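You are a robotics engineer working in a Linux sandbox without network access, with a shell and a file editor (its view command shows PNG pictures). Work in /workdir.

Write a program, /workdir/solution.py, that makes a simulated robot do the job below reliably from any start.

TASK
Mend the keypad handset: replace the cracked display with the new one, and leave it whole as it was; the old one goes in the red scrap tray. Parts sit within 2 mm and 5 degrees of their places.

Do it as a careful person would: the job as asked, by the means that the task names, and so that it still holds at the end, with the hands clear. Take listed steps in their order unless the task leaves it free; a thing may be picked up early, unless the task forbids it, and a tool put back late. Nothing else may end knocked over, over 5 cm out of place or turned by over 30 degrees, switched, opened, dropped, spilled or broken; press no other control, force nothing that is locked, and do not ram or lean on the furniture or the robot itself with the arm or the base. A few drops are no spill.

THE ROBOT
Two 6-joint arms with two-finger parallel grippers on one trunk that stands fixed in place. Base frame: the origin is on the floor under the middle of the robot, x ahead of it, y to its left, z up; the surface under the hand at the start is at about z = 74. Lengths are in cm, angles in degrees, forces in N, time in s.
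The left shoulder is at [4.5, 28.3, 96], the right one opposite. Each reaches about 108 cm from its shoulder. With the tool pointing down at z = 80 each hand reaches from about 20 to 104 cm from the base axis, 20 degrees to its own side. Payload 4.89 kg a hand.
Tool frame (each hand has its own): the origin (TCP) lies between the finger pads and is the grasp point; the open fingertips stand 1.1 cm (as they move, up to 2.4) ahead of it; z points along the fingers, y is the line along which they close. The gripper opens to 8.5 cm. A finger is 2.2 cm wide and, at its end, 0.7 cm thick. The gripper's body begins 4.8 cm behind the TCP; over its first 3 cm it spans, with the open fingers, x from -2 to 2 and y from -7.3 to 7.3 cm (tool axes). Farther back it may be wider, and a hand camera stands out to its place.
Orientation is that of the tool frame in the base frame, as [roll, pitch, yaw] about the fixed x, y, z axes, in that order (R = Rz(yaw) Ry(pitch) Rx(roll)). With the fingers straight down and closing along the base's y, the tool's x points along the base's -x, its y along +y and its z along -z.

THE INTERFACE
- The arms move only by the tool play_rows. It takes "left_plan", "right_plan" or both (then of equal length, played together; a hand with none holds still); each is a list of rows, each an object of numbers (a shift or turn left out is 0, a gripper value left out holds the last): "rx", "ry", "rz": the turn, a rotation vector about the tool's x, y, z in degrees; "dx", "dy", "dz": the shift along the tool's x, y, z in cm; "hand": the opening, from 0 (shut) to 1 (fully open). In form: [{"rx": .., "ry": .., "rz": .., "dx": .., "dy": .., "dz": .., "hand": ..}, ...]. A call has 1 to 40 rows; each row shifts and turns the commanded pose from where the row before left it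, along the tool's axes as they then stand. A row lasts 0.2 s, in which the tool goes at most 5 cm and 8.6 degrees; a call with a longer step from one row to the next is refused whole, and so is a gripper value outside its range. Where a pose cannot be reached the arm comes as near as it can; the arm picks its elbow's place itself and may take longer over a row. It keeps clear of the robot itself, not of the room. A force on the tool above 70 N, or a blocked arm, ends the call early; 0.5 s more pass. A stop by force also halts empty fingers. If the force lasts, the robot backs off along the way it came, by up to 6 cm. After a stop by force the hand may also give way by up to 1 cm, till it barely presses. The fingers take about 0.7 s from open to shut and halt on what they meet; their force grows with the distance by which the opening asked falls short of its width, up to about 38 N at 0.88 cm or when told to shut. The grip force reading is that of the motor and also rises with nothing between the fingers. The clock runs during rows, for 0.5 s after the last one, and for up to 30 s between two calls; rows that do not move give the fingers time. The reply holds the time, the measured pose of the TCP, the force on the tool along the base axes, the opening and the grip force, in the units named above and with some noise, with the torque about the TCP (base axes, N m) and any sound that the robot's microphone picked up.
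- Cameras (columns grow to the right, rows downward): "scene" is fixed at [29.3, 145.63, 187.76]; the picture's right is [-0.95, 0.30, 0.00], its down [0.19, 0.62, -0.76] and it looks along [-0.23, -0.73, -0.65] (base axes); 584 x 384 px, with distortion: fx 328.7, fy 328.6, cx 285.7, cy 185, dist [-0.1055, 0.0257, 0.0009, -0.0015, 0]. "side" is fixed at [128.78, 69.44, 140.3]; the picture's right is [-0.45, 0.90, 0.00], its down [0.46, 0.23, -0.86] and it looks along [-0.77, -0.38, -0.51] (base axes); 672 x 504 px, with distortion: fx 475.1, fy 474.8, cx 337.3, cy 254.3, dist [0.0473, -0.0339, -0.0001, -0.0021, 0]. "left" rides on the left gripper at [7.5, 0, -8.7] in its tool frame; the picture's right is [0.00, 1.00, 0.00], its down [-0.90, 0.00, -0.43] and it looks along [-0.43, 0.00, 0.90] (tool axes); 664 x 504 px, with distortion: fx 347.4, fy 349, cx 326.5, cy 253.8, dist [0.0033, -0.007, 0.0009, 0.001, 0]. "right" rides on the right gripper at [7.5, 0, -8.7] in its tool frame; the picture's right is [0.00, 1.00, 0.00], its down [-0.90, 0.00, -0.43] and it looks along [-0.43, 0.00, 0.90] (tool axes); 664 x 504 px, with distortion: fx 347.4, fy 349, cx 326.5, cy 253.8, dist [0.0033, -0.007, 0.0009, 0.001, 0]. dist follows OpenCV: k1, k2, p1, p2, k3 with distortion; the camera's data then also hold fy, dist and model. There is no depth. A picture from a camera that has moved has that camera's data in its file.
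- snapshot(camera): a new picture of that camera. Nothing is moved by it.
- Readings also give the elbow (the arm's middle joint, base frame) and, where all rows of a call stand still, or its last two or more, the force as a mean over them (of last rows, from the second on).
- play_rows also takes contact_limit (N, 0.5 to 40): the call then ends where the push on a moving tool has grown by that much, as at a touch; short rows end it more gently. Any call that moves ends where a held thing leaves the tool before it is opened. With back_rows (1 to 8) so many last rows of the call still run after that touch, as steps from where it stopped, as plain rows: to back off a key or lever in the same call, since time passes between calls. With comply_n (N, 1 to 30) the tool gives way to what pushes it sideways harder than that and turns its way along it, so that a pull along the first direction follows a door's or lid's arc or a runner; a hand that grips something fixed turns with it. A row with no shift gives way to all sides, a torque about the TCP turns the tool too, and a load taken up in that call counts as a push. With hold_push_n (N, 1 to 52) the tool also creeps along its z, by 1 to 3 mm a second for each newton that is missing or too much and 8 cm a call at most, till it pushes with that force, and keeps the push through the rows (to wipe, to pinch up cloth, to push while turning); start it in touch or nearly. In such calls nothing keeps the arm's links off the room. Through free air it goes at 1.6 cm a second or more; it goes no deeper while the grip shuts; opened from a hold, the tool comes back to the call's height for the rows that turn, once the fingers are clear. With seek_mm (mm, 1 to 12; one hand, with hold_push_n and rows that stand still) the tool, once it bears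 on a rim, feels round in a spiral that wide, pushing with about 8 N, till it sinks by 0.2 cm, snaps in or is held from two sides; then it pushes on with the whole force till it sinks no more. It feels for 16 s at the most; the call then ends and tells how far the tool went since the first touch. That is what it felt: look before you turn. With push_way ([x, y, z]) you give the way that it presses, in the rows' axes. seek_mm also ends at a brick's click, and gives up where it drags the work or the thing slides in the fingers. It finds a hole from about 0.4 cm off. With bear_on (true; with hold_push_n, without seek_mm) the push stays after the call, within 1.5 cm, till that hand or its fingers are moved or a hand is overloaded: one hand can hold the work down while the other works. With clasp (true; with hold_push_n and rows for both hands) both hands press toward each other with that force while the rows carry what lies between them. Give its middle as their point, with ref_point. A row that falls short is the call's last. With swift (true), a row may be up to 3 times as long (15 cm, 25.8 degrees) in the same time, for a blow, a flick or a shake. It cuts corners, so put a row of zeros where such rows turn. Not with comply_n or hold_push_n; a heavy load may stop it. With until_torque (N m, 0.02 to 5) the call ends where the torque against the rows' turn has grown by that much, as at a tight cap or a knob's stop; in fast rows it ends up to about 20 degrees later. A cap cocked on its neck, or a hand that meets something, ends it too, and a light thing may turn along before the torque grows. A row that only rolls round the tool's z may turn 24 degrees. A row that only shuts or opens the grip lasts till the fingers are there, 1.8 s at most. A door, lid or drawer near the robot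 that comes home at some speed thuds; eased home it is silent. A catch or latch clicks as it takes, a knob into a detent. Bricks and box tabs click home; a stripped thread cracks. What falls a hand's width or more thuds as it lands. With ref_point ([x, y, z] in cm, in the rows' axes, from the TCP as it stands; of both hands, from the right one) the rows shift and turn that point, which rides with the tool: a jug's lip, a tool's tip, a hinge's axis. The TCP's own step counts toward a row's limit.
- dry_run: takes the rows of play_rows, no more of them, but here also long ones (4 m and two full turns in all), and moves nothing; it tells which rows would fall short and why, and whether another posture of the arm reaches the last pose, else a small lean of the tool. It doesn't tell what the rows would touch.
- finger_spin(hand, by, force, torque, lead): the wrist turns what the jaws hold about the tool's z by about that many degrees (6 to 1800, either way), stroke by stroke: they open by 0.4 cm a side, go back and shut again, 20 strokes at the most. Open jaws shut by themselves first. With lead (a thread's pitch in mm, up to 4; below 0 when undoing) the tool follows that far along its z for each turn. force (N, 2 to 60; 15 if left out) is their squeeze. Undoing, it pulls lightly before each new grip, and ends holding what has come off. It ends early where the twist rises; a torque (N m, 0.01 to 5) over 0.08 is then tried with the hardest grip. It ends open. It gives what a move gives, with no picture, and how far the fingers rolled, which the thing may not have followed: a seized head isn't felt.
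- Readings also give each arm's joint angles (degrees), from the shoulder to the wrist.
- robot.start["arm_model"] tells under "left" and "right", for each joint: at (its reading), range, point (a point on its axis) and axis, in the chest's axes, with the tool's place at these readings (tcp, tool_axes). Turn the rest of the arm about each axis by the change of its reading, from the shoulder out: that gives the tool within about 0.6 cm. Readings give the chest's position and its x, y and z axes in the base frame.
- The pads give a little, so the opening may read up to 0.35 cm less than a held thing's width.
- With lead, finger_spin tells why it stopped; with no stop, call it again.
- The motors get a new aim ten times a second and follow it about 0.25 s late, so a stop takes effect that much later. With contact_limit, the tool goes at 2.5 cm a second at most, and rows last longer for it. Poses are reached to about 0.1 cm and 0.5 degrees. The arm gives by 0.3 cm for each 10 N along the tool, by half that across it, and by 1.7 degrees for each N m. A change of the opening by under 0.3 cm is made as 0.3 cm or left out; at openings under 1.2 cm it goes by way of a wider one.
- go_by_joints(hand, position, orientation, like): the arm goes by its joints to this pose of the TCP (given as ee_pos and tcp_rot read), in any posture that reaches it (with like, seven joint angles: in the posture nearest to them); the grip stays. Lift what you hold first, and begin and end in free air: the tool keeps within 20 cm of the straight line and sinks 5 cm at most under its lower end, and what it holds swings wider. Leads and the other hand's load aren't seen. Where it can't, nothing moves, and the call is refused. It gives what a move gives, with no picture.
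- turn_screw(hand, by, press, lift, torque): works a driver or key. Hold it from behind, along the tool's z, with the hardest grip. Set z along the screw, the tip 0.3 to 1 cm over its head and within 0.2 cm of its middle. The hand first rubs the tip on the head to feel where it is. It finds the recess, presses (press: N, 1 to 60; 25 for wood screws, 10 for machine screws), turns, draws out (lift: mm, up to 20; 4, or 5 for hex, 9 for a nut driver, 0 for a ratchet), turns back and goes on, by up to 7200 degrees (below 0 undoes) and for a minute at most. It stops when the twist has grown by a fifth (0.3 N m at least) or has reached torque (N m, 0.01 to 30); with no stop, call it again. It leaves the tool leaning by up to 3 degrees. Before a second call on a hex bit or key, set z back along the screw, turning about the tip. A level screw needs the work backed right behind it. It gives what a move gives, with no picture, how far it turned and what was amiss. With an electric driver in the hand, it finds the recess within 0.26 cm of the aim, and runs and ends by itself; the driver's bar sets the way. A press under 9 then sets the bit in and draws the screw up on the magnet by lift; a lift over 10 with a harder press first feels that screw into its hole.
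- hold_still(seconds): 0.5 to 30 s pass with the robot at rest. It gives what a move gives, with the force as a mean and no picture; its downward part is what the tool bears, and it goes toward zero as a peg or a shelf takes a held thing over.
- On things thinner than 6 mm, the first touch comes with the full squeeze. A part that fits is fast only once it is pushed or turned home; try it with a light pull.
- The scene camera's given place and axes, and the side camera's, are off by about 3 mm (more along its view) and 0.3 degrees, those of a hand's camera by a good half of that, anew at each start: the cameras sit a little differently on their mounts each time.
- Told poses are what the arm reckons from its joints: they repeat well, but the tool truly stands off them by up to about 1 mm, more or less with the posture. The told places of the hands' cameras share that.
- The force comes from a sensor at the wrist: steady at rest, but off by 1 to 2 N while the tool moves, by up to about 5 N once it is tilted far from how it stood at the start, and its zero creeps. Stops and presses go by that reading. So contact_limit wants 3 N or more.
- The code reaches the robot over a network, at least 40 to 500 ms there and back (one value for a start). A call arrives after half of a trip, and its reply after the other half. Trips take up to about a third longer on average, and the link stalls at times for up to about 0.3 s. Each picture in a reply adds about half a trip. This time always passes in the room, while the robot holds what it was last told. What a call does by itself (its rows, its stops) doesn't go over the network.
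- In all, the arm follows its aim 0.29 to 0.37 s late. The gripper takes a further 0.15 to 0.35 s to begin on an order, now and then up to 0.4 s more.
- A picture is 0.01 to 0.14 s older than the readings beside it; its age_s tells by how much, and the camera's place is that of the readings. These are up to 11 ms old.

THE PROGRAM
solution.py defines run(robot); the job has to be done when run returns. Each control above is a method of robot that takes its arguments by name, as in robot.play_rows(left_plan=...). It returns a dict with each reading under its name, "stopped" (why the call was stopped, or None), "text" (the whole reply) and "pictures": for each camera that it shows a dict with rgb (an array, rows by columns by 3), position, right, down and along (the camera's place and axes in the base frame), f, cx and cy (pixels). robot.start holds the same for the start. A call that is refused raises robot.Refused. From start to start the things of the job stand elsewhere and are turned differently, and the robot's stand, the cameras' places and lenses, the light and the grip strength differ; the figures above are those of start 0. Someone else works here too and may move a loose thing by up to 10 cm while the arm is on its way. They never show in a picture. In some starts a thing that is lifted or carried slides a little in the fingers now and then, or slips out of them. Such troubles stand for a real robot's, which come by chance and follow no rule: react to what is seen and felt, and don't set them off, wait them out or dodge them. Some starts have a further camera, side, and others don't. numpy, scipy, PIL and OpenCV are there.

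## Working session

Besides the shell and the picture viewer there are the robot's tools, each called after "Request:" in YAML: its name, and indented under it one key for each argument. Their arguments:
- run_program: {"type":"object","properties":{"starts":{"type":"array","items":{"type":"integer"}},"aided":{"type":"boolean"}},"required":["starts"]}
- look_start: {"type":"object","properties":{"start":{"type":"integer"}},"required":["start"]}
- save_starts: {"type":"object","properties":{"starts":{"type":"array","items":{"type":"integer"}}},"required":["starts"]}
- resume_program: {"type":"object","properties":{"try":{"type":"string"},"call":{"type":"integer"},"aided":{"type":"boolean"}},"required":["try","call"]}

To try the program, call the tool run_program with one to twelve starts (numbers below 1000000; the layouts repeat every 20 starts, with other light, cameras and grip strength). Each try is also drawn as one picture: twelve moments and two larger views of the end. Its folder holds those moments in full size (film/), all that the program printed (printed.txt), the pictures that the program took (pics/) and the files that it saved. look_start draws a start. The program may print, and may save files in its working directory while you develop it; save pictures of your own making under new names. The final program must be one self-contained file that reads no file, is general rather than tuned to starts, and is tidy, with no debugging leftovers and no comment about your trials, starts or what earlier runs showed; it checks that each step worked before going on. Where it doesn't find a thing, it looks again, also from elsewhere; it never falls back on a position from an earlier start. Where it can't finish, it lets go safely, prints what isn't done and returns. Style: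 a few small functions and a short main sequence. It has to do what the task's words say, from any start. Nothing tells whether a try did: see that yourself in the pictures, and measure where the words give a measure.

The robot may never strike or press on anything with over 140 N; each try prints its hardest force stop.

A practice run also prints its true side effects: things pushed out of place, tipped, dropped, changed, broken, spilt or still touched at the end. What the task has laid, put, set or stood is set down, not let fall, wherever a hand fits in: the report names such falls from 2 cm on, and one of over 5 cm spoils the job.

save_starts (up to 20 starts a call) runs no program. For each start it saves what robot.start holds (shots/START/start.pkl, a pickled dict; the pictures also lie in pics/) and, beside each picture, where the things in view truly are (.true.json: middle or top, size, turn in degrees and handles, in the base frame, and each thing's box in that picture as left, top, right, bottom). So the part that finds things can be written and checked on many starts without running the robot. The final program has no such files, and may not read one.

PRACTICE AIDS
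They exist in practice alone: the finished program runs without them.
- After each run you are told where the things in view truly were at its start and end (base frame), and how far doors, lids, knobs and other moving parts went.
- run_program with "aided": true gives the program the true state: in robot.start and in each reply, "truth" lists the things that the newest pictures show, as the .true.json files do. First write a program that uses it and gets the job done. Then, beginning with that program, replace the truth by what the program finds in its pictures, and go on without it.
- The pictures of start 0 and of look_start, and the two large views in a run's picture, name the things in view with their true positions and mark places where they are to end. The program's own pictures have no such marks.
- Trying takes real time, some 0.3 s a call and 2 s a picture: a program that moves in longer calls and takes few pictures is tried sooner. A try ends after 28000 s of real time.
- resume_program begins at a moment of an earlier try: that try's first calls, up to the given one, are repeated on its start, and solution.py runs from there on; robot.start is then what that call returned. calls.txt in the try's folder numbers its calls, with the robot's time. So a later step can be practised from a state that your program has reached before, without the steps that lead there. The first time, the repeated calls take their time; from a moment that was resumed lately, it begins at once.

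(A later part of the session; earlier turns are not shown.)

Request:
run_program:
  starts: [555018,555007,640213,731904,812346,903559]

```text
start 555018: the program ran to its end; ended at 331 s after 257 calls; force stops 0; side effects: none; picture: runs/038_start555018/film.png
truly, at the start (base frame, cm): new display middle [59.5, 2.7, 75.8], turned -136.0 degrees; inner frame middle [74.4, 4.1, 78.1], turned -135.0 degrees; key mat middle [72.4, 6.1, 78.7], turned -135.0 degrees; phone body middle [74.5, 4.0, 77.4], turned -135.0 degrees; front cover middle [74.5, 4.0, 78.2], turned -135.0 degrees; cracked display middle [76.6, 1.9, 77.9], turned -135.0 degrees; keypad scrap top [64.1, -9.6, 74.6], turned -101.0 degrees; red scrap tray middle [64.1, -9.6, 75.3], turned -101.0 degrees; display rest middle [59.5, 2.7, 74.9], turned -136.0 degrees; black charger middle [92.5, 36.3, 75.0], turned -40.0 degrees
truly, at the end (base frame, cm): new display middle [76.6, 1.9, 77.9], turned -135.0 degrees; inner frame middle [74.4, 4.0, 78.1], turned -135.0 degrees; key mat middle [72.4, 6.0, 78.7], turned -135.0 degrees; phone body middle [74.5, 4.0, 77.4], turned -135.0 degrees; front cover middle [74.5, 4.0, 78.2], turned -135.0 degrees; cracked display middle [64.2, -9.6, 74.8], turned 170.0 degrees; keypad scrap top [64.1, -9.6, 74.6], turned -101.0 degrees; display rest middle [59.5, 2.7, 74.9], turned -136.0 degrees; red scrap tray middle [64.1, -9.6, 75.3], turned -101.0 degrees; leaflet middle [104.0, -11.4, 87.3], turned -140.0 degrees; boxed phone middle [103.1, 25.6, 74.8], turned -47.0 degrees; black charger middle [92.5, 36.3, 75.0], turned -40.0 degrees
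truly, parts that move: brown mailer right inner wall turns from 90 (shut) to 0 (open) degrees: 0 at the start, 0 to 0 on the way, 0 at the end; brown mailer right wall top turns from 90 (shut) to 0 (open) degrees: 0 at the start, 0 to 0 on the way, 0 at the end; brown mailer right outer wall turns from 90 (shut) to 0 (open) degrees: -0 at the start, -0 to -0 on the way, -0 at the end; brown mailer right front ear turns from 90 (shut) to 0 (open) degrees: -0 at the start, -0 to -0 on the way, -0 at the end; brown mailer right back ear turns from 90 (shut) to 0 (open) degrees: 0 at the start, 0 to 0 on the way, 0 at the end
key mat: stopped in row 6 (left hand): the held thing left the tool; the commanded pose is now the measured one
The handset is mended.

start 555007: the program ran to its end; ended at 309 s after 235 calls; force stops 0; side effects: none; picture: runs/038_start555007/film.png
truly, at the start (base frame, cm): new display middle [33.6, -8.2, 75.8], turned -67.0 degrees; inner frame middle [44.7, 10.5, 78.1], turned -90.0 degrees; key mat middle [41.9, 10.5, 78.7], turned -90.0 degrees; phone body middle [44.8, 10.5, 77.4], turned -90.0 degrees; front cover middle [44.8, 10.5, 78.2], turned -90.0 degrees; cracked display middle [47.8, 10.5, 77.9], turned -90.0 degrees; keypad scrap top [52.1, 0.6, 74.6], turned -18.0 degrees; red scrap tray middle [52.1, 0.6, 75.3], turned -18.0 degrees; boxed phone middle [49.8, 46.0, 74.8], turned -2.0 degrees; display rest middle [33.6, -8.2, 74.9], turned -67.0 degrees; leaflet middle [75.1, 7.8, 87.3], turned -96.0 degrees; black charger middle [34.7, 46.1, 75.0], turned 5.0 degrees
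truly, at the end (base frame, cm): new display middle [47.8, 10.5, 77.9], turned -90.0 degrees; inner frame middle [44.7, 10.5, 78.1], turned -90.0 degrees; key mat middle [41.9, 10.6, 78.7], turned -90.0 degrees; phone body middle [44.8, 10.5, 77.4], turned -90.0 degrees; front cover middle [44.8, 10.5, 78.2], turned -90.0 degrees; cracked display middle [51.8, 0.8, 74.8], turned -108.0 degrees; keypad scrap top [52.1, 0.6, 74.6], turned -18.0 degrees; red scrap tray middle [52.1, 0.6, 75.3], turned -18.0 degrees; display rest middle [33.6, -8.2, 74.9], turned -67.0 degrees; leaflet middle [75.1, 7.8, 87.3], turned -96.0 degrees; boxed phone middle [49.8, 46.0, 74.8], turned -2.0 degrees; black charger middle [34.7, 46.1, 75.0], turned 5.0 degrees
truly, parts that move: brown mailer right inner wall turns from 90 (shut) to 0 (open) degrees: 0 at the start, 0 to 0 on the way, 0 at the end
front cover: stopped in row 31 (left hand): the held thing left the tool; the commanded pose is now the measured one
The handset is mended.

start 640213: the program ran to its end; ended at 443 s after 235 calls; force stops 0; side effects: none; picture: runs/038_start640213/film.png
truly, at the start (base frame, cm): new display middle [43.6, -0.2, 75.8], turned -131.0 degrees; inner frame middle [60.3, 4.1, 78.1], turned -135.0 degrees; key mat middle [58.3, 6.1, 78.7], turned -135.0 degrees; phone body middle [60.3, 4.0, 77.4], turned -135.0 degrees; front cover middle [60.3, 4.0, 78.2], turned -135.0 degrees; cracked display middle [62.4, 1.9, 77.9], turned -135.0 degrees; keypad scrap top [51.7, -7.6, 74.6], turned -128.0 degrees; black charger middle [78.3, 36.3, 75.0], turned -40.0 degrees; red scrap tray middle [51.7, -7.6, 75.3], turned -128.0 degrees; display rest middle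 [43.6, -0.2, 74.9], turned -131.0 degrees; boxed phone middle [89.0, 25.6, 74.8], turned -47.0 degrees; brown mailer right inner wall middle [87.0, 42.8, 74.1], turned to 0.0 degrees (shut 90.0, open 0.0); leaflet middle [90.7, -11.9, 87.3], turned -136.0 degrees
truly, at the end (base frame, cm): new display middle [62.4, 1.9, 77.9], turned -135.0 degrees; inner frame middle [60.3, 4.0, 78.1], turned -135.0 degrees; key mat middle [58.3, 6.1, 78.7], turned -135.0 degrees; phone body middle [60.3, 4.0, 77.4], turned -135.0 degrees; front cover middle [60.3, 4.0, 78.2], turned -135.0 degrees; cracked display middle [51.8, -7.3, 74.8], turned -129.0 degrees; keypad scrap top [51.7, -7.6, 74.6], turned -128.0 degrees; red scrap tray middle [51.7, -7.6, 75.3], turned -128.0 degrees; display rest middle [43.6, -0.2, 74.9], turned -131.0 degrees; leaflet middle [90.7, -11.9, 87.3], turned -136.0 degrees; boxed phone middle [89.0, 25.6, 74.8], turned -47.0 degrees; black charger middle [78.3, 36.3, 75.0], turned -40.0 degrees
truly, parts that move: brown mailer right inner wall turns from 90 (shut) to 0 (open) degrees: 0 at the start, 0 to 0 on the way, 0 at the end; brown mailer right wall top turns from 90 (shut) to 0 (open) degrees: 0 at the start, 0 to 0 on the way, 0 at the end; brown mailer right outer wall turns from 90 (shut) to 0 (open) degrees: -0 at the start, -0 to -0 on the way, -0 at the end; brown mailer right front ear turns from 90 (shut) to 0 (open) degrees: -0 at the start, -0 to -0 on the way, -0 at the end; brown mailer right back ear turns from 90 (shut) to 0 (open) degrees: 0 at the start, 0 to 0 on the way, 0 at the end
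The handset is mended.

start 731904: the program ran to its end; ended at 332 s after 238 calls; force stops 0; side effects: none; picture: runs/038_start731904/film.png
truly, at the start (base frame, cm): new display middle [38.5, -1.9, 75.8], turned -151.0 degrees; inner frame middle [60.3, 4.1, 78.1], turned -135.0 degrees; key mat middle [58.3, 6.1, 78.7], turned -135.0 degrees; phone body middle [60.3, 4.0, 77.4], turned -135.0 degrees; front cover middle [60.3, 4.0, 78.2], turned -135.0 degrees; cracked display middle [62.4, 1.9, 77.9], turned -135.0 degrees; keypad scrap top [54.8, -5.8, 74.6], turned 179.0 degrees; leaflet middle [86.2, -14.3, 87.3], turned -131.0 degrees; black charger middle [78.3, 36.3, 75.0], turned -40.0 degrees; boxed phone middle [89.0, 25.6, 74.8], turned -47.0 degrees; red scrap tray middle [54.8, -5.8, 75.3], turned 179.0 degrees; brown mailer right inner wall middle [87.0, 42.8, 74.1], turned to 0.0 degrees (shut 90.0, open 0.0)
truly, at the end (base frame, cm): new display middle [62.4, 1.9, 77.9], turned -135.0 degrees; inner frame middle [60.3, 4.1, 78.1], turned -135.0 degrees; key mat middle [58.3, 6.1, 78.7], turned -135.0 degrees; phone body middle [60.3, 4.0, 77.4], turned -135.0 degrees; front cover middle [60.3, 4.0, 78.2], turned -135.0 degrees; cracked display middle [54.8, -5.5, 74.8], turned 180.0 degrees; keypad scrap top [54.8, -5.8, 74.6], turned 179.0 degrees; red scrap tray middle [54.8, -5.8, 75.3], turned 179.0 degrees; display rest middle [38.5, -1.9, 74.9], turned -151.0 degrees; leaflet middle [86.2, -14.3, 87.3], turned -131.0 degrees; boxed phone middle [89.0, 25.6, 74.8], turned -47.0 degrees; black charger middle [78.3, 36.3, 75.0], turned -40.0 degrees
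truly, parts that move: brown mailer right inner wall turns from 90 (shut) to 0 (open) degrees: 0 at the start, 0 to 0 on the way, 0 at the end; brown mailer right wall top turns from 90 (shut) to 0 (open) degrees: 0 at the start, 0 to 0 on the way, 0 at the end; brown mailer right outer wall turns from 90 (shut) to 0 (open) degrees: -0 at the start, -0 to -0 on the way, -0 at the end; brown mailer right front ear turns from 90 (shut) to 0 (open) degrees: -0 at the start, -0 to -0 on the way, -0 at the end; brown mailer right back ear turns from 90 (shut) to 0 (open) degrees: 0 at the start, 0 to 0 on the way, 0 at the end
The handset is mended.

start 812346: the program ran to its end; ended at 369 s after 276 calls; force stops 0; side effects: none; picture: runs/038_start812346/film.png
truly, at the start (base frame, cm): new display middle [47.2, 4.3, 75.8], turned -141.0 degrees; inner frame middle [60.3, -3.0, 78.1], turned -135.0 degrees; key mat middle [58.3, -1.0, 78.7], turned -135.0 degrees; phone body middle [60.3, -3.1, 77.4], turned -135.0 degrees; front cover middle [60.3, -3.1, 78.2], turned -135.0 degrees; cracked display middle [62.4, -5.2, 77.9], turned -135.0 degrees; keypad scrap top [51.8, -18.6, 74.6], turned -135.0 degrees; leaflet middle [82.3, -24.1, 87.3], turned -136.0 degrees; red scrap tray middle [51.8, -18.6, 75.3], turned -135.0 degrees; display rest middle [47.2, 4.3, 74.9], turned -141.0 degrees; black charger middle [78.3, 29.3, 75.0], turned -40.0 degrees
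truly, at the end (base frame, cm): new display middle [62.4, -5.2, 77.9], turned -135.0 degrees; inner frame middle [60.3, -3.0, 78.1], turned -135.0 degrees; key mat middle [58.2, -1.0, 78.7], turned -135.0 degrees; phone body middle [60.3, -3.1, 77.4], turned -135.0 degrees; front cover middle [60.3, -3.1, 78.2], turned -135.0 degrees; cracked display middle [52.0, -18.3, 74.8], turned -134.0 degrees; keypad scrap top [51.8, -18.6, 74.6], turned -135.0 degrees; display rest middle [47.2, 4.3, 74.9], turned -141.0 degrees; red scrap tray middle [51.8, -18.6, 75.3], turned -135.0 degrees; leaflet middle [82.3, -24.1, 87.3], turned -136.0 degrees; boxed phone middle [89.0, 18.5, 74.8], turned -47.0 degrees; black charger middle [78.3, 29.3, 75.0], turned -40.0 degrees
truly, parts that move: brown mailer right inner wall turns from 90 (shut) to 0 (open) degrees: 0 at the start, 0 to 0 on the way, 0 at the end; brown mailer right wall top turns from 90 (shut) to 0 (open) degrees: 0 at the start, 0 to 0 on the way, 0 at the end; brown mailer right outer wall turns from 90 (shut) to 0 (open) degrees: -0 at the start, -0 to -0 on the way, -0 at the end; brown mailer right front ear turns from 90 (shut) to 0 (open) degrees: -0 at the start, -0 to -0 on the way, -0 at the end; brown mailer right back ear turns from 90 (shut) to 0 (open) degrees: 0 at the start, 0 to 0 on the way, 0 at the end
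key mat: it isn't where it was
The handset is mended.

start 903559: the program ran to its end; ended at 299 s after 237 calls; force stops 0; side effects: none; picture: runs/038_start903559/film.png
truly, at the start (base frame, cm): new display middle [51.1, 14.7, 75.8], turned -130.0 degrees; inner frame middle [63.8, 7.6, 78.1], turned -135.0 degrees; key mat middle [61.8, 9.6, 78.7], turned -135.0 degrees; phone body middle [63.9, 7.6, 77.4], turned -135.0 degrees; front cover middle [63.9, 7.6, 78.2], turned -135.0 degrees; cracked display middle [66.0, 5.4, 77.9], turned -135.0 degrees; keypad scrap top [54.9, -4.1, 74.6], turned -29.0 degrees; red scrap tray middle [54.9, -4.1, 75.3], turned -29.0 degrees; display rest middle [51.1, 14.7, 74.9], turned -130.0 degrees; leaflet middle [88.4, -12.2, 87.3], turned -129.0 degrees; black charger middle [81.9, 39.9, 75.0], turned -40.0 degrees
truly, at the end (base frame, cm): new display middle [66.0, 5.4, 77.9], turned -135.0 degrees; inner frame middle [63.8, 7.6, 78.1], turned -135.0 degrees; key mat middle [61.9, 9.6, 78.7], turned -135.0 degrees; phone body middle [63.9, 7.6, 77.4], turned -135.0 degrees; front cover middle [63.9, 7.6, 78.2], turned -135.0 degrees; cracked display middle [55.1, -3.8, 74.8], turned -119.0 degrees; keypad scrap top [54.9, -4.1, 74.6], turned -29.0 degrees; display rest middle [51.1, 14.7, 74.9], turned -130.0 degrees; red scrap tray middle [54.9, -4.1, 75.3], turned -29.0 degrees; leaflet middle [88.4, -12.2, 87.3], turned -129.0 degrees; boxed phone middle [92.5, 29.1, 74.8], turned -47.0 degrees; black charger middle [81.9, 39.9, 75.0], turned -40.0 degrees
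truly, parts that move: brown mailer right inner wall turns from 90 (shut) to 0 (open) degrees: 0 at the start, 0 to 0 on the way, 0 at the end; brown mailer right wall top turns from 90 (shut) to 0 (open) degrees: 0 at the start, 0 to 0 on the way, 0 at the end; brown mailer right outer wall turns from 90 (shut) to 0 (open) degrees: -0 at the start, -0 to -0 on the way, -0 at the end; brown mailer right front ear turns from 90 (shut) to 0 (open) degrees: -0 at the start, -0 to -0 on the way, -0 at the end; brown mailer right back ear turns from 90 (shut) to 0 (open) degrees: 0 at the start, 0 to 0 on the way, 0 at the end
The handset is mended.
```

```bash
cd /workdir && sed -n 1,420p solution.py
```

```text
"""Replaces the cracked display of the keypad handset.

The left hand does the work, guided by its own camera. Poses are 4x4 matrices in
centimetres. A part's frame has its origin in the middle of its underside, x from
the keypad towards the display and z up. The hand's frame has its origin at the
TCP, x away from the camera and z towards the wrist.
"""
import re
from contextlib import suppress
from dataclasses import dataclass, field
from functools import cache, cached_property
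from itertools import chain, product

import cv2
import numpy as np
from numpy.linalg import inv, norm
from scipy.ndimage import map_coordinates, maximum_filter1d
from scipy.spatial.transform import Rotation


# ------------------------------------------------------------------ poses

def pose(x=0.0, y=0.0, z=0.0, roll=0.0, pitch=0.0, yaw=0.0):
    T = np.eye(4)
    T[:3, :3] = Rotation.from_euler("xyz", [roll, pitch, yaw], degrees=True).as_matrix()
    T[:3, 3] = x, y, z
    return T


def numbers(T):
    """The arguments of pose() that give T."""
    return np.r_[T[:3, 3], Rotation.from_matrix(T[:3, :3]).as_euler("xyz", degrees=True)]


def nudge(steps):
    """Poses from shifts and rotation vectors in degrees."""
    T = np.tile(np.eye(4), steps.shape[:-1] + (1, 1))
    T[..., :3, :3] = Rotation.from_rotvec(steps[..., 3:], degrees=True).as_matrix()
    T[..., :3, 3] = steps[..., :3]
    return T


def offset(A, B):
    """The shift and rotation vector that lead from A to B, in the axes of A."""
    D = inv(A) @ B
    return np.r_[D[:3, 3], Rotation.from_matrix(D[:3, :3]).as_rotvec(degrees=True)]


def near(A, B, cm, degrees):
    d = offset(A, B)
    return norm(d[:3]) <= cm and norm(d[3:]) <= degrees


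def placed(T, points):
    return points @ np.swapaxes(T[..., :3, :3], -1, -2) + T[..., None, :3, 3]


def raised(T, cm):
    return pose(z=cm) @ T


def heading(way):
    return np.degrees(np.arctan2(way[1], way[0]))


def yaw_of(T):
    return heading(T[:2, 0])


def tilt_of(T):
    return np.degrees(np.arccos(np.clip(T[2, 2], -1, 1)))


def level(T, z):
    return pose(*T[:2, 3], z, yaw=yaw_of(T))


def grid(xs, ys, zs):
    return np.stack(np.meshgrid(xs, ys, zs, indexing="ij"), -1).reshape(-1, 3).astype(float)


def spaced(low, high, step):
    return np.linspace(low, high, int(np.ceil(abs(high - low) / step)) + 1)


# ------------------------------------------------------------------ shapes

LIGHT, DARK, WARM = (0.33, 0.33, 0.33), (-0.33, -0.33, -0.33), (1, 0, 0)
ORANGE, RED, GREEN, NOT_BLUE = (0.7, 0, -0.7), (1, -0.5, -0.5), (-0.5, 1, -0.5), (0, 0, -1)


def edge(a, b, colour, wall=0.0, step=0.3):
    """Samples of an edge that has `colour` on its left and a wall of this height under it."""
    a, b = np.array(a, float), np.array(b, float)
    along = (b - a) / norm(b - a)
    return [[*(a + s * along), *along, *colour, wall] for s in spaced(0, norm(b - a), step)]


def outline(x0, x1, y0, y1, z, colour, wall=0.0, corner=0.15, step=0.3):
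    """The sides of a rectangle: lower y, upper x, upper y, lower x."""
    c = corner
    ends = [((x0 + c, y0, z), (x1 - c, y0, z)), ((x1, y0 + c, z), (x1, y1 - c, z)),
            ((x1 - c, y1, z), (x0 + c, y1, z)), ((x0, y1 - c, z), (x0, y0 + c, z))]
    return [edge(a, b, colour, height, step) for (a, b), height in zip(ends, np.broadcast_to(wall, 4))]


def window(*args, **options):
    """The same for an opening, where the colour lies outside."""
    return [np.array(side) * [1, 1, 1, -1, -1, -1, 1, 1, 1, 1] for side in outline(*args, **options)]


def patch(x0, x1, y0, y1, z, step=0.8):
    return grid(spaced(x0, x1, step), spaced(y0, y1, step), [z])


def ring(x, y, z):
    return np.vstack(outline(-x, x, -y, y, z, LIGHT, corner=0.5, step=1.1))[:, :3]


@dataclass(eq=False)
class Shape:
    blocks: list                                 # x0, x1, y0, y1, z0, z1 of each solid block
    edges: list = field(default_factory=list)    # sides, as made by edge()
    areas: list = field(default_factory=list)    # tone, weight (below 0: not that tone), points
    marks: list = field(default_factory=list)    # middles of small light marks
    twins: tuple = (0,)                          # turns after which it looks much the same
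    coarseness: int = 1                          # widens the band in which an edge counts as found
    heights: tuple = (0.7, 2.5, 4.3, 6.1)        # over the mat, where its first area is looked for
    may_lean: bool = True
    spread: tuple = (1, 1, 1, 10, 10, 10)        # how far a fit may stray from its start, in cm and degrees
    grips: list = field(default_factory=list)    # pose at the fingertips, width, leeway lengthwise and upwards

    @cached_property
    def skin(self):
        """Points on the top and bottom of all blocks."""
        return np.vstack([patch(*block[:4], z, 0.09) for block in self.blocks for z in block[4:]])


def grey_back(x, y, z):
    """A part that lies face down."""
    return Shape([(-x, x, -y, y, 0, z)], edges=outline(-x, x, -y, y, z, WARM, step=0.2),
                 areas=[("white", 1, patch(0.4 - x, x - 0.4, 0.4 - y, y - 0.4, z)),
                        ("white", -1, ring(x + 0.7, y + 0.7, z))],
                 twins=(0, 90), coarseness=2, heights=(0.7,), may_lean=False,
                 grips=[(pose(z=0.15), 2 * y, 1.6, 0.15), (pose(z=0.15, yaw=90), 2 * x, 1.2, 0.15)])


def fingertip(opening):
    """How far the fingertips stand below the TCP."""
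    return 1.0 + 0.96 * (np.sqrt(5.715 ** 2 - (opening / 2 - 0.49) ** 2) - 4.3)


def hand_blocks(opening):
    """Corners of the pads, ribs, outer links, inner links and palm."""
    w, z = opening / 2, -fingertip(opening)
    finger = [np.r_[grid([-0.7, 0.7], [w, w + 0.7], [z]), grid([-1.1, 1.1], [w, w + 0.7], [z + 0.3, z + 3.8])],
              grid([-0.75, 0.75], [w + 0.7, w + 1.3], [z + 0.9, z + 4.3]),
              np.r_[grid([-1.35, 1.35], [w + 0.5, w + 2.9], [z + 4.6]), grid([-1.35, 1.35], [w + 0.5, w + 3.3], [6])],
              np.r_[grid([-2, 2], [w - 0.1, w + 0.9], [z + 4.8]), grid([-2, 2], [0.45 * w + 0.25, 4], [6])]]
    return finger + [block * [1, -1, 1] for block in finger] + [grid([-2, 2], [-4, 4], [5.5, 6])]


@cache
def hand_points(opening):
    """Points on the undersides of the hand and its camera."""
    layers = [block[block[:, 2] == z] for block in hand_blocks(opening) for z in set(block[:, 2])]
    sheets = [patch(*np.ptp(c[:, :1], axis=0) * [-0.5, 0.5], c[:, 1].min(), c[:, 1].max(), c[0, 2],
                    0.25 if c[0, 2] < 0 else 1.0) for c in layers]
    return np.vstack(sheets + [patch(-10, -2, -3, 3, 7.0, 2.0)])


@cache
def closing_points(width, opening):
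    """The same while the fingers come down with this opening and close to this width."""
    return np.r_[hand_points(width), hand_points(opening), hand_points(opening) + [0, 0, 1.0]]


TIP = -fingertip(8.5)
PADS = Shape([], edges=[
    edge((1.1, 4.25, TIP + 0.8), (1.1, 4.25, TIP + 3.5), NOT_BLUE, step=0.1),
    edge((1.1, -4.25, TIP + 3.5), (1.1, -4.25, TIP + 0.8), NOT_BLUE, step=0.1),
    edge((-0.5, 4.25, TIP), (0.5, 4.25, TIP), NOT_BLUE, step=0.05),
    edge((0.5, -4.25, TIP), (-0.5, -4.25, TIP), NOT_BLUE, step=0.05),
    edge((-0.87, 4.85, TIP + 0.08), (-0.87, 4.4, TIP + 0.08), NOT_BLUE, step=0.05),
    edge((-0.87, -4.4, TIP + 0.08), (-0.87, -4.85, TIP + 0.08), NOT_BLUE, step=0.05)])
COVER = Shape(
    [(-6.6, 6.6, -2.8, 2.8, 0, 1.25)],
    edges=outline(-6.57, 6.57, -2.79, 2.79, 1.25, ORANGE, wall=1.25, corner=1.0, step=0.4)
    + window(1.04, 5.2, -1.68, 1.68, 1.25, ORANGE, step=0.4)
    + window(-5.38, -0.38, -1.95, 1.95, 1.25, ORANGE)[3:],
    areas=[("orange", 1, patch(0, 0.7, -2, 2, 1.25)), ("orange", 3, ring(6.1, 2.35, 1.25)),
           ("orange", -1, np.r_[patch(-4.9, -1.2, -1.2, 1.2, 1.25, 1.3), patch(1.5, 4.6, -1, 1, 1.25, 1.3)]),
           ("orange", -1, ring(7.3, 3.5, 1.0))],
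    grips=[(pose(z=0.35), 5.6, 5.0, 0.55)] + [(pose(-2.6, y, 0.4), 0.85, 0.8, 0.4) for y in (-2.37, 2.37)],
    twins=(0, 180))
FRAME = Shape(
    [(-6.05, 6.1, -2.45, 2.45, 0, 0.8)],
    edges=outline(-6.0, 6.085, -2.46, 2.46, 0.73, LIGHT, wall=0.73, corner=0.4, step=0.4)
    + [window(1.23, 5.05, -1.64, 1.64, 0.74, LIGHT)[side] for side in (0, 2, 3)],
    areas=[("white", 1, patch(-4.3, -1.3, -0.65, 0.65, 0.73, 1.4)), ("white", 3, ring(5.7, 2.05, 0.73)),
           ("white", -1, patch(1.7, 4.5, -1.1, 1.1, 0.73, 1.1)), ("white", -1, ring(6.7, 3.1, 0.6))],
    grips=[(pose(z=0.25), 4.9, 5.0, 0.25)] + [(pose(3.1, y, 0.2), 0.81, 0.4, 0.25) for y in (-2.05, 2.05)])
KEYS = Shape(
    [(-2.7, 2.7, -2.1, 2.1, 0, 0.2), (-2.45, 2.45, -1.88, 1.88, 0.2, 0.7)],
    edges=outline(1.6, 2.45, -1.87, -0.7, 0.71, RED, wall=(0.5, 0.5, 0.1, 0.1), step=0.15)
    + outline(1.6, 2.45, 0.7, 1.87, 0.71, GREEN, wall=(0.1, 0.5, 0.5, 0.1), step=0.15),
    marks=[(x, y, 0.71) for x, y in [
        (-1.93, -1.27), (-1.93, 0.02), (-1.81, 1.31), (-0.93, -1.28), (-0.93, 0.01), (-0.87, 1.3),
        (0.06, -1.27), (0.07, 0.02), (0.06, 1.28), (1.06, -1.29), (1.05, 0.01), (1.03, 1.3)]],
    areas=[(tone, 1, patch(1.7, 2.3, y - 0.4, y + 0.4, 0.71, 0.4))
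           for tone, y in (("green", 1.27), ("white", 0), ("red", -1.27))]
    + [("dark", 1.5, grid([-2.4, -1.45, -0.45, 0.55], [-1.75, -0.63, 0.63, 1.75], [0.71]))],
    grips=[(pose(z=0.3), 3.76, 1.8, 0.15), (pose(z=0.3, yaw=90), 4.9, 1.2, 0.15)])
DISPLAY = Shape(
    [(-2.4, 2.4, -1.9, 1.9, 0, 0.5)],
    edges=outline(-1.68, 2.205, -1.713, 1.713, 0.54, DARK, step=0.2)
    + outline(-2.34, -1.83, -1.415, 1.415, 0.54, ORANGE, corner=0.12, step=0.15),
    areas=[("orange", 2, patch(-2.2, -1.97, -1.25, 1.25, 0.54, 0.4)),
           ("dark", 1.5, patch(-1.4, 1.9, -1.4, 1.4, 0.54, 1.1)),
           ("white", 1, ring(2.31, 1.81, 0.54)), ("orange", -1, ring(2.9, 2.0, 0.54))],
    grips=[(pose(z=0.12), 3.8, 1.8, 0.18), (pose(z=0.12, yaw=90), 4.8, 1.2, 0.18)])
KEYS_BACK, DISPLAY_BACK = grey_back(2.7, 2.1, 0.7), grey_back(2.4, 1.9, 0.5)
TRAY = Shape(
    [(-5, 5, -5.5, 5.5, 0, 0.4), (-5, -4.5, -5.5, 5.5, 0, 2.2), (4.5, 5, -5.5, 5.5, 0, 2.2),
     (-5, 5, -5.5, -5, 0, 2.2), (-5, 5, 5, 5.5, 0, 2.2)],
    edges=outline(-5, 5, -5.5, 5.5, 2.2, RED, wall=1.3, corner=1.4, step=0.5),
    areas=[("red", 0.5, patch(-3.8, -3.8, -3, 3, 0.4)),
           ("red", 2, ring(4.4, 4.9, 2.0)), ("red", -2, ring(5.6, 6.1, 2.0))],
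    twins=(0, 90), coarseness=2, heights=(0.4,), may_lean=False, spread=(1, 1, 0.01, 0.01, 0.01, 10))
REST = Shape([(-2.2, 2.2, -1.5, 1.5, -1.4, 0)])
HOLDER = Shape(
    [(-6.6, 6.6, -2.7, 2.7, -1, 0), (-7.9, 7.9, -1.7, 1.7, -2.6, -0.3), (-9.7, -7.9, -1, 1, -2.6, -0.5),
     (-8.4, 8.4, -3.5, 3.5, -3.4, -2.6), (-1.1, 1.1, -5.6, 5.6, -3.4, -2.8)]
    + [(x - 0.15, x + 0.15, y - 0.15, y + 0.15, 0, 0.5) for x, y in ((-5.5, -1.45), (-5.5, 1.45), (-0.3, 0))]
    + [(x, x + 0.8, y, y + 0.8, 0, 0.3) for x in (0.35, 4.85) for y in (-2.15, 1.35)])
HOLDER_HEIGHT, TRAY_HEIGHT = 3.4, 2.2


# ------------------------------------------------------------------ seeing

MAT_COLOUR = np.array([58.0, 117.0, 150.0])
LEANS = [pose(pitch=angle) @ pose(yaw=turn) for angle, count in ((0, 1), (35, 4), (68, 8))
         for turn in range(0, 360, 360 // count)]


def ramp(value, zero, one):
    return np.clip((value - zero) / (one - zero), 0, 1)


class View:
    """A picture of the hand camera, balanced on the colour of the work mat."""

    def __init__(self, picture, camera, hand, opening):
        self.lens, self.camera, self.hand = picture, camera, hand
        rgb = picture["rgb"].astype(np.float32)
        some = rgb[::4, ::4].reshape(-1, 3)
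        mat = some[(some[:, 2] > 1.5 * some[:, 0]) & (some[:, 1] > 1.2 * some[:, 0]) & (some[:, 2] > 50)]
        self.rgb = rgb * (MAT_COLOUR / np.median(mat, 0)).astype(np.float32) if len(mat) > 200 else rgb
        self.open = np.ones(rgb.shape[:2], np.uint8)
        for block in hand_blocks(opening) if opening else []:
            hull = cv2.convexHull(self.pixels(placed(hand, block)).round().astype(np.int32))
            cv2.fillConvexPoly(self.open, hull, 0)
        self.open = cv2.erode(self.open, np.ones((5, 5), np.uint8), borderValue=0)

    @cached_property
    def tones(self):
        """How much each pixel is of each tone, from 0 to 1; what the hand hides counts little."""
        r, g, b = np.moveaxis(cv2.GaussianBlur(self.rgb, (0, 0), 0.7) + 3, -1, 0)
        most, least = np.maximum(np.maximum(r, g), b), np.minimum(np.minimum(r, g), b)
        tones = {"orange": ramp(g / r, 0.38, 0.46) * ramp(g / r, 0.8, 0.72) * ramp(b / g, 0.9, 0.75) * ramp(r, 45, 70),
                 "red": ramp(g / r, 0.65, 0.5) * ramp(b / g, 0.6, 0.75) * ramp(r, 30, 45),
                 "green": ramp(g / np.maximum(r, b), 1.1, 1.35) * ramp(g, 55, 80),
                 "blue": ramp(b / r, 1.6, 2.0) * ramp(b / g, 1.05, 1.15) * ramp(b, 60, 80),
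                 "white": ramp(least, 70, 110) * ramp(least / most, 0.65, 0.8),
                 "dark": ramp(most, 125, 85) * ramp(least / most, 0.35, 0.5)}
        return {name: np.where(self.open, tone, 0.3) for name, tone in tones.items()}

    def pixels(self, points):
        p = (points - self.camera[:3, 3]) @ self.camera[:3, :3]
        depth = np.maximum(p[..., 2], 0.5)
        x, y = np.clip(p[..., 0] / depth, -2, 2), np.clip(p[..., 1] / depth, -2, 2)
        k1, k2, p1, p2, k3 = self.lens.get("dist", np.zeros(5))
        r2 = x * x + y * y
        gain = 1 + r2 * (k1 + r2 * (k2 + r2 * k3))
        u = x * gain + 2 * p1 * x * y + p2 * (r2 + 2 * x * x)
        v = y * gain + 2 * p2 * x * y + p1 * (r2 + 2 * y * y)
        return np.stack([self.lens["f"] * u + self.lens["cx"],
                         self.lens.get("fy", self.lens["f"]) * v + self.lens["cy"]], -1)

    def colours(self, uv):
        return np.stack([map_coordinates(self.rgb[..., c], [uv[..., 1], uv[..., 0]], order=1, mode="nearest")
                         for c in range(3)], -1)

    def index(self, uv):
        rows, columns = self.open.shape
        return np.clip(uv[..., 1] + 0.5, 0, rows - 1).astype(int), np.clip(uv[..., 0] + 0.5, 0, columns - 1).astype(int)

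    def shows(self, uv):
        return self.open[self.index(uv)] > 0


def match_edges(view, shape, T, reach):
    """For each visible edge sample: its point, the way out, where the edge is seen, and how clearly."""
    edges = np.vstack(shape.edges)
    points, along, colour = edges[:, :3], edges[:, 3:6], edges[:, 6:9]
    eye = np.linalg.solve(T, view.camera[:, 3])[:3]
    facing = np.sum(np.cross(along, [0, 0, 1]) * (eye - points), 1) > 0
    points[:, 2] -= edges[:, 9] * facing
    uv = view.pixels(placed(T, points))
    way = view.pixels(placed(T, points + 0.01 * along)) - uv
    out = np.c_[-way[:, 1], way[:, 0]] / (norm(way, axis=1, keepdims=True) + 1e-9)
    s = np.arange(-reach - 1, reach + 1.1, 0.5)
    profile = np.einsum("nsc,nc->ns", view.colours(uv[:, None] + s[:, None] * out[:, None]), colour)
    fall = (profile[:, :-4] + profile[:, 1:-3] - profile[:, 3:-1] - profile[:, 4:]) / 2
    s = s[2:-2]
    best = np.clip(np.argmax(fall * (1 - 0.4 * (s / reach) ** 2), 1), 1, len(s) - 2)
    a, b, c = (fall[np.arange(len(fall)), best + k] for k in (-1, 0, 1))
    at = s[best] + 0.5 * np.clip(0.5 * (a - c) / np.minimum(a - 2 * b + c, -1e-6), -2, 2)
    keep = view.shows(uv)
    return points[keep], out[keep], (uv + at[:, None] * out)[keep], ramp(b, 6, 20)[keep]


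def match_marks(view, shape, T):
    """The same for small light marks, each of which gives two rows."""
    marks, around = np.reshape(shape.marks, (-1, 3)), grid(spaced(-0.4, 0.4, 0.05), spaced(-0.45, 0.45, 0.05), [0])
    light = view.colours(view.pixels(placed(T, marks[:, None] + around))).mean(-1)
    weight = np.maximum(light - np.median(light, 1, keepdims=True) - 8, 1e-6)
    uv = view.pixels(placed(T, marks + weight @ around / weight.sum(1, keepdims=True)))
    keep = view.shows(uv)
    rows = marks[keep], uv[keep], 4 * ramp(weight.mean(1), 2, 6)[keep]
    points, uv, strength = (np.repeat(r, 2, 0) for r in rows)
    return points, np.tile(np.eye(2), (keep.sum(), 1)), uv, strength


def fit(view, shape, start, spread, reach=6):
    """Draws the pose onto the edges in the picture. Returns it with the share of edges that agree."""
    T, step, spread, fine = start, 1e-3, np.array(spread), 2 * shape.coarseness
    for span in [reach, reach, (reach + fine) / 2, (reach + fine) / 2, fine, fine, fine]:
        found = zip(match_edges(view, shape, T, span), match_marks(view, shape, T))
        points, out, seen, strength = (np.concatenate(pair) for pair in found)
        for scale in (span / 2, span / 4, span / 6):
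            uv = view.pixels(placed(T @ nudge(np.r_[np.zeros((1, 6)), step * np.eye(6)]), points))
            miss = np.sum((seen - uv[0]) * out, 1)
            J = np.sum((uv[1:] - uv[0]) * out, 2).T / step
            weight = strength / (1 + (miss / scale) ** 2) ** 2
            T = T @ nudge(np.linalg.solve((J.T * weight) @ J + np.diag(spread ** -2.0),
                                          (J.T * weight) @ miss + offset(T, start) / spread ** 2))
    close = np.abs(miss) < shape.coarseness * max(0.8, 0.05 * view.lens["f"] / norm(view.camera[:3, 3] - T[:3, 3]))
    return T, np.sum(np.minimum(strength, 1) * close) / max(len(points), 0.6 * len(np.vstack(shape.edges)))


def likeness(view, shape, poses):
    """How well the colours in the picture suit the shape at each pose, from 0 to 1."""
    total = 0
    for tone, weight, points in shape.areas:
        share = view.tones[tone][view.index(view.pixels(placed(poses, points)))].mean(-1)
        total = total + weight * share - min(weight, 0)
    return total / sum(abs(area[1]) for area in shape.areas)


def rated_fit(view, shape, start, spread):
    """A fit with its quality, from 0 to 1. Colours count less than edges, since glare can spoil them."""
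    T, agreed = fit(view, shape, start, spread)
    return T, agreed * likeness(view, shape, T) ** (1 / 3)


def best_of(fits):
    return max(fits, key=lambda found: found[1])


def climb(view, shape, T, spread):
    """Moves a rough pose to where the colours suit best, by the cross-entropy method."""
    random = np.random.default_rng(0)
    mean, cover = np.zeros(6), np.diag(np.square(spread))
    for _ in range(12):
        steps = random.multivariate_normal(mean, cover, 200)
        best = steps[np.argsort(likeness(view, shape, T @ nudge(steps)))[-30:]]
        mean, cover = best.mean(0), 0.3 * cover + 0.7 * (best - mean).T @ (best - mean) / len(best)
    return T @ nudge(mean)


def rough_poses(view, shape, places, lean, count=4):
    """The likeliest poses with this lean that have the shape's first area at one of the places."""
    tone, _, points = shape.areas[0]
    places = places[view.tones[tone][view.index(view.pixels(places))] > 0.5]
    places = places[::len(places) // 2500 + 1]
    poses, scores = [], []
    for yaw in range(0, 360, 12):
        turned = np.tile(pose(yaw=yaw) @ lean @ pose(*-points.mean(0)), (len(places), 1, 1))
        turned[:, :3, 3] += places
        poses.append(turned)
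        scores.append(likeness(view, shape, turned))
    poses, scores = np.concatenate(poses), np.concatenate(scores)
    while count and np.any(scores > 0.6):
        best = poses[np.argmax(scores)]
        scores[(norm(poses[:, :2, 3] - best[:2, 3], axis=1) < 2.5) & (poses[:, :3, 0] @ best[:3, 0] > 0.7)] = 0
        count -= 1
        yield best


def settle(view, shape, rough, spread):
    """The best fit near a rough pose, with its quality."""
    rough = climb(view, shape, rough, np.array(spread) * [0.4, 0.4, 0.8, 1, 1, 0.6])
    return best_of(rated_fit(view, shape, rough @ pose(yaw=turn), spread) for turn in shape.twins)


def fits_near(view, shape, guess):
    yield rated_fit(view, shape, guess, shape.spread)
    yield settle(view, shape, guess, shape.spread)


def fits_among(view, shape, places):
    """Fits anywhere among the places, the flat ones first."""
    for lean in LEANS if shape.may_lean else LEANS[:1]:
        for rough in rough_poses(view, shape, places, lean):
            yield settle(view, shape, rough, shape.spread)


def cracks(view, T):
    """The share of a display's glass that thin light lines cover."""
```

```bash
cd /workdir && sed -n 420,780p solution.py
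```

```text
    """The share of a display's glass that thin light lines cover."""
    light = view.colours(view.pixels(placed(T, patch(-1.4, 1.9, -1.4, 1.4, 0.54, 0.05)))).mean(-1)
    light = light.reshape(len(spaced(-1.4, 1.9, 0.05)), -1).astype(np.float32)
    return np.mean(cv2.morphologyEx(light, cv2.MORPH_TOPHAT, np.ones((9, 9))) > 14)


# ------------------------------------------------------------------ the arm

TOOL_AXES = np.diag([-1.0, 1, -1, 1])
SHOULDERS = {"left": (4.5, 28.3), "right": (4.5, -28.3)}
CRAMPED = 31         # nearer to its shoulder than this, the hand has little room to lean
FULL_OPENING = 8.5
TOUCH = 4            # the force at which a gentle move ends


class Mishap(Exception):
    """A step went wrong in a way that another try may mend."""


class Unfinished(Exception):
    """The job can't be finished."""


def camera_pose(picture):
    T = pose(*picture["position"])
    T[:3, :3] = Rotation.from_matrix(np.c_[picture["right"], picture["down"], picture["along"]]).as_matrix()
    return T


class Arm:
    def __init__(self, robot, side):
        self.robot, self.side = robot, side
        self.snapped = False
        self.read(robot.start)
        self.aim = self.pose
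        self.told_mount = self.mount = inv(self.pose) @ camera_pose(robot.start["pictures"][side])

    def read(self, reply):
        self.pose = pose(*reply[f"{self.side}_ee_pos"], *reply[f"{self.side}_tcp_rot"]) @ TOOL_AXES
        self.opening = reply[f"{self.side}_opening"]
        self.push = reply[f"{self.side}_wrist_force"][2]
        for sound in re.findall(r"\b(snap|pop)\b", reply["text"]):
            self.snapped = sound == "snap"

    def play(self, rows, **options):
        """Plays rows. Returns whether a touch ended them; any other stop is a mishap."""
        try:
            reply = self.robot.play_rows(**{f"{self.side}_plan": rows}, **options)
        except self.robot.Refused as refusal:
            self.aim = self.pose
            raise Mishap(refusal) from refusal
        self.read(reply)
        stopped = reply["stopped"]
        if stopped:
            self.aim = self.pose
            if "contact_limit" not in options or "changed by" not in stopped:
                raise Mishap(stopped)
        return bool(stopped)

    def follow(self, poses, **options):
        """Goes through the poses, one row each. Returns whether it touched something."""
        for first in range(0, len(poses), 40):
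            leg = [self.aim] + poses[first:first + 40]
            steps = [offset(a @ TOOL_AXES, b @ TOOL_AXES).tolist() for a, b in zip(leg, leg[1:])]
            self.aim = leg[-1]
            if self.play([dict(zip(("dx", "dy", "dz", "rx", "ry", "rz"), step)) for step in steps], **options):
                return True
        if not near(self.pose, self.aim, 2.0, 5):
            self.aim = self.pose
            raise Mishap("the arm fell short of its aim")
        return False

    def bearing(self, T):
        """The direction from the shoulder to a pose."""
        return heading(T[:2, 3] - SHOULDERS[self.side])

    def twist(self, T):
        """How far the wrist is turned from its middle at a hand pose."""
        return (yaw_of(T) - self.bearing(T) + 180) % 360 - 180

    def reaches(self, T):
        return abs(self.twist(T)) < 150

    def eased(self, T):
        """An upright hand pose, turned back as far as the wrist needs it."""
        return T @ pose(yaw=np.clip(self.twist(T), -145, 145) - self.twist(T))

    def line(self, start, goal, step):
        """Poses from start to goal that don't turn the wrist through its stop."""
        a, b = (np.r_[numbers(T)[:5], self.bearing(T) + self.twist(T)] for T in (start, goal))
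        count = int(max(norm(b[:3] - a[:3]) / step, np.abs(b[3:] - a[3:]).sum() / 8)) + 1
        return [pose(*n) for n in np.linspace(a, b, count + 1)[1:]]

    def go(self, *goals, step=3.5, **options):
        legs = zip((self.aim,) + goals, goals)
        return self.follow([T for a, b in legs for T in self.line(a, b, step)], **options)

    def feel(self, goal, step=0.3):
        return self.go(goal, step=step, contact_limit=TOUCH)

    def steer(self, seen, wanted, step=0.3):
        """Moves gently, so that what rides with the hand comes from where it is seen to where it is wanted."""
        return self.feel(wanted @ inv(seen) @ self.aim, step)

    def press(self, force):
        """Pushes down, a little harder each time, up to this force or until something snaps in."""
        for _ in range(14):
            if self.snapped or self.push > force:
                return
            self.go(raised(self.aim, -0.15))

    def travel(self, goal, height):
        """Goes up, across at this height or more, and down."""
        height = max(height, self.aim[2, 3], goal[2, 3])
        self.go(raised(self.aim, height - self.aim[2, 3]), raised(goal, height - goal[2, 3]), goal)

    def open_to(self, cm):
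        self.play([{"hand": float(np.clip(cm / FULL_OPENING, 0, 1))}])

    def look(self):
        picture = self.robot.snapshot(camera=self.side)["pictures"][self.side]
        hand = camera_pose(picture) @ inv(self.told_mount)
        return View(picture, hand @ self.mount, hand, self.opening)

    def calibrate(self, views):
        """Finds where the camera truly sits on the hand, from pictures that show the dark, open pads."""
        view = View(views[0].lens, views[0].camera, views[0].hand, None)
        view.rgb = np.max([each.rgb for each in views], 0)
        starts = [view.hand @ pose(*shift) for shift in product((0, -0.35, 0.35), repeat=3)]
        hand, agreed = best_of(fit(view, PADS, T, (0.5, 0.5, 0.5, 1e-3, 1e-3, 1e-3), 9) for T in starts)
        if agreed < 0.6:
            raise Unfinished("the camera doesn't show the fingers clearly")
        self.mount = inv(hand) @ view.camera

# ------------------------------------------------------------------ the bench

TABLE_HEIGHT = 74


@dataclass(eq=False)
class Thing:
    name: str
    front: Shape
    back: Shape = None          # for parts that are small enough to tumble
    along: float = 0.0          # where it sits in the phone, lengthwise
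    above: float = 0.0          # and upwards
    below: "Thing" = None       # the part that has to be in place under it
    cracked: bool = None
    pose: np.ndarray = None     # where it was last seen
    face_down: bool = False
    seat: np.ndarray = None     # its place in the phone
    spot: np.ndarray = None     # where it waits on the mat

    @property
    def shape(self):
        return self.back if self.face_down else self.front


class Relief:
    """A height map of shapes at their poses, grown sideways by a margin."""
    CELL, HALF = 0.1, 450

    def __init__(self, centre, floor, shapes, margin):
        self.centre = centre
        self.heights = np.full((2 * self.HALF, 2 * self.HALF), floor, np.float32)
        for shape, T in shapes:
            points = placed(T, shape.skin)
            np.maximum.at(self.heights, self.cells(points), points[:, 2].astype(np.float32))
        size = 2 * round(margin / self.CELL) + 1
        self.heights = cv2.dilate(self.heights, cv2.getStructuringElement(cv2.MORPH_ELLIPSE, (size, size)))

    def cells(self, points):
        cells = np.clip((points[..., :2] - self.centre) / self.CELL + self.HALF, 0, 2 * self.HALF - 1).astype(int)
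        return cells[..., 0], cells[..., 1]

    def gap(self, points):
        """How far the points could sink before one of them touches."""
        return np.min(points[..., 2] - self.heights[self.cells(points)], -1)


def footprint(shape, ends, sides):
    x, y = np.abs(shape.skin[:, :2]).max(0)
    return patch(-x - ends, x + ends, -y - sides, y + sides, 0, 0.6)


class Bench:
    """What is known of the things on the work mat."""

    def __init__(self):
        self.old = Thing("cracked display", DISPLAY, DISPLAY_BACK, along=3.0, cracked=True)
        self.new = Thing("new display", DISPLAY, DISPLAY_BACK, along=3.0, cracked=False)
        self.frame = Thing("inner frame", FRAME, along=-0.05, below=self.new)
        self.keys = Thing("key mat", KEYS, KEYS_BACK, along=-2.87, above=0.7, below=self.frame)
        self.cover = Thing("front cover", COVER, below=self.keys)
        self.parts = [self.cover, self.keys, self.frame, self.old, self.new]
        self.tray, self.holder = Thing("scrap tray", TRAY), Thing("holder", HOLDER)
        self.things = self.parts + [self.tray, self.holder]
        self.phone, self.floor, self.overviews = None, TABLE_HEIGHT, []

    def set_phone(self, T):
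        """Takes the pose of the closed phone, and with it the seats of its parts."""
        self.phone = self.holder.pose = level(T, T[2, 3])
        self.floor = T[2, 3] - HOLDER_HEIGHT
        for part in self.parts:
            part.seat = self.phone @ pose(part.along, 0, part.above)
            if part is not self.new:
                part.pose = part.seat

    def relief(self, without, margin, spots=False):
        others = [thing for thing in self.things if thing is not without]
        shapes = [(thing.shape, thing.pose) for thing in others if thing.pose is not None]
        shapes += [(thing.shape, thing.spot) for thing in others if spots and thing.spot is not None]
        return Relief(self.phone[:2, 3], self.floor, shapes, margin)

    def places(self, heights):
        """Points at these heights over the mat, where a loose thing may lie."""
        return placed(raised(self.phone, -HOLDER_HEIGHT), grid(spaced(-30, 14, 0.35), spaced(-32, 32, 0.35), heights))

    def is_in_plain_view(self, thing, T, camera):
        """Whether no other thing is known to stand at this pose, or between it and the camera."""
        return self.relief(thing, 0.1).gap(np.linspace([*T[:2, 3], self.floor + 0.7], camera[:3, 3], 60)) > 0

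    def is_seated(self, part, high=0.2):
        d = offset(part.seat, part.pose)
        return norm(d[:2]) < 0.15 and -0.25 < d[2] < high and norm(d[3:5]) < 1.5 and abs(d[5]) < 2.5

    def lies_clear(self, part):
        """Whether the part lies flat on the mat with room around it."""
        flat = tilt_of(part.pose) < 3 and part.pose[2, 3] < self.floor + 0.3
        around = placed(level(part.pose, self.floor), footprint(part.shape, 0.3, 1.2))
        return flat and self.relief(part, 0.1).gap(around) > -0.1

    def lies_ready(self, part):
        return self.lies_clear(part) and not part.face_down

    def is_in_tray(self, part):
        corners = placed(inv(self.tray.pose) @ part.pose, part.shape.skin)
        return np.all(np.abs(corners[:, :2]) < [5.0, 5.5]) and corners[:, 2].max() < 2.0

    def plan_spots(self):
        """Gives each part a place on the mat, on the side of the phone away from the tray."""
        side = -np.sign(offset(self.phone, self.tray.pose)[1])
        for part, along, across in ((self.cover, -11, 17), (self.frame, 3, 11), (self.keys, -11, 8)):
            part.spot = self.free_spot(part, self.phone @ pose(along, side * across))

    def free_spot(self, part, wish, turn=0):
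        """The free piece of mat nearest to a pose."""
        spots = self.phone @ nudge(np.array([[x, y, -HOLDER_HEIGHT, 0, 0, turn]
                                             for x, y in product(range(-24, 7), range(-24, 25))], float))
        cramped = np.maximum(0, CRAMPED - norm(spots[:, :2, 3] - SHOULDERS["left"], axis=1))
        cost = norm(spots[:, :2, 3] - wish[:2, 3], axis=1) + 3 * cramped
        relief = self.relief(part, 0.3, spots=True)
        under = placed(spots, footprint(part.shape, 0.8, 0.8))
        blue = np.max([view.tones["blue"][view.index(view.pixels(under))] for view in self.overviews], 0)
        for room in (2.5, 1.6):
            around = placed(spots, footprint(part.shape, 0.8, room))
            free = (relief.gap(around) > -0.1) & (np.mean(blue > 0.5, 1) > 0.995)
            if free.any():
                return spots[np.argmin(np.where(free, cost, np.inf))]
        raise Unfinished(f"there is no free place for the {part.name}")

# ------------------------------------------------------------------ finding things

SURVEY_HEIGHT = 106
SURVEY_PLACES = [(50, 3, 0), (60, 5, -30), (50, 22, 0), (50, -14, -30), (38, 5, 0)]
OVERVIEWS = [(-3, 0, 0), (-12, 12, 0), (-12, -12, 0), (2, 12, 30), (2, -12, -30), (-14, 0, 60), (-14, 0, -60)]
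CONVINCING, BEYOND_DOUBT = 0.72, 0.86


class Finder:
    def __init__(self, arm, bench):
        self.arm, self.bench = arm, bench

    @property
    def safe_height(self):
        return self.bench.floor + 9.5

    def look_from(self, T, height=0):
        """A picture from this hand pose, or from as near to it as the arm gets."""
        with suppress(Mishap):
            self.arm.travel(T, max(height, self.safe_height))
        return self.arm.look()

    def overview(self, x, y, turn):
        return self.bench.phone @ pose(x, y, 20, 0, 15, turn)

    def find_phone(self):
        for x, y, yaw in SURVEY_PLACES:
            view = self.look_from(pose(x, y, SURVEY_HEIGHT, 0, 20, yaw), SURVEY_HEIGHT + 6)
            places = grid(spaced(x - 30, x + 35, 0.4), spaced(y - 35, y + 35, 0.4), [75, 79, 83])
            for rough in rough_poses(view, COVER, places, LEANS[0]):
                T, quality = settle(view, COVER, rough, (1, 1, 3, 0.5, 0.5, 10))
                around = view.pixels(placed(T, ring(11, 7, -HOLDER_HEIGHT)))
                if quality > CONVINCING and view.tones["blue"][view.index(around)].mean() > 0.45:
                    return T
        raise Unfinished("the phone isn't to be seen")

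    def survey(self):
        """Finds the phone, the new display and the tray, and a place on the mat for each part."""
        bench = self.bench
        bench.set_phone(self.find_phone())
        views = [self.look_from(self.overview(*where)) for where in OVERVIEWS[:3]]
        self.arm.calibrate(views)
        bench.overviews = [View(view.lens, view.hand @ self.arm.mount, view.hand, FULL_OPENING) for view in views]
        self.find(bench.cover)
        bench.set_phone(bench.cover.pose)
        for thing in (bench.tray, bench.new):
            thing.pose = self.sight(bench.overviews[0], thing)
            self.find(thing)
        bench.things.append(Thing("display rest", REST, pose=bench.new.pose))
        bench.plan_spots()

    def is_plausible(self, view, thing, T):
        slack = 0.06 * norm(view.camera[:3, 3] - T[:3, 3])
        if not -slack < T[2, 3] - self.bench.floor < 7:
            return False
        if thing.face_down:
            return self.bench.is_in_plain_view(thing, T, view.camera)
        return thing.cracked is None or thing.cracked == (cracks(view, T) > 0.09)

    def choose(self, view, thing, fits):
        """The pose of the first fit that is beyond doubt, else of the best convincing one, else None."""
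        chosen, needed = None, CONVINCING
        for T, quality in fits:
            if quality > needed and self.is_plausible(view, thing, T):
                chosen, needed = T, quality
                if quality > BEYOND_DOUBT:
                    break
        return chosen

    def track(self, view, thing, guess):
        """The thing's pose close to a guess, or None."""
        return self.choose(view, thing, fits_near(view, thing.shape, guess))

    def sight(self, view, thing):
        """The thing's pose anywhere in the picture, or None."""
        close = [] if thing.pose is None else fits_near(view, thing.shape, thing.pose)
        anywhere = fits_among(view, thing.shape, self.bench.places(thing.shape.heights))
        return self.choose(view, thing, chain(close, anywhere))

    def over(self, T):
        """The hand pose for a close look at a thing, from the side that it faces."""
        yaw = heading(-T[:2, 2]) if tilt_of(T) > 25 else yaw_of(self.bench.phone)
        return self.arm.eased(pose(*T[:2, 3], self.safe_height, yaw=yaw))

    def search(self, thing):
        """Looks from more and more places, until a close look confirms the thing's pose."""
        vantages = [self.overview(*where) for where in OVERVIEWS]
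        if thing.pose is not None:
            above = self.over(thing.pose)
            aside = [self.arm.eased(above @ pose(yaw=turn)) for turn in (90, -90)]
            vantages = [above, above @ pose(1, 0, 4, 0, 22), vantages[0], *aside, *vantages[1:]]
        for vantage in vantages:
            for _ in range(3):
                view = self.look_from(vantage)
                T = self.sight(view, thing)
                if T is None:
                    break
                thing.pose, vantage = T, self.over(T)
                if norm(offset(view.hand, vantage)[:3]) < 2.0:
                    return True
```

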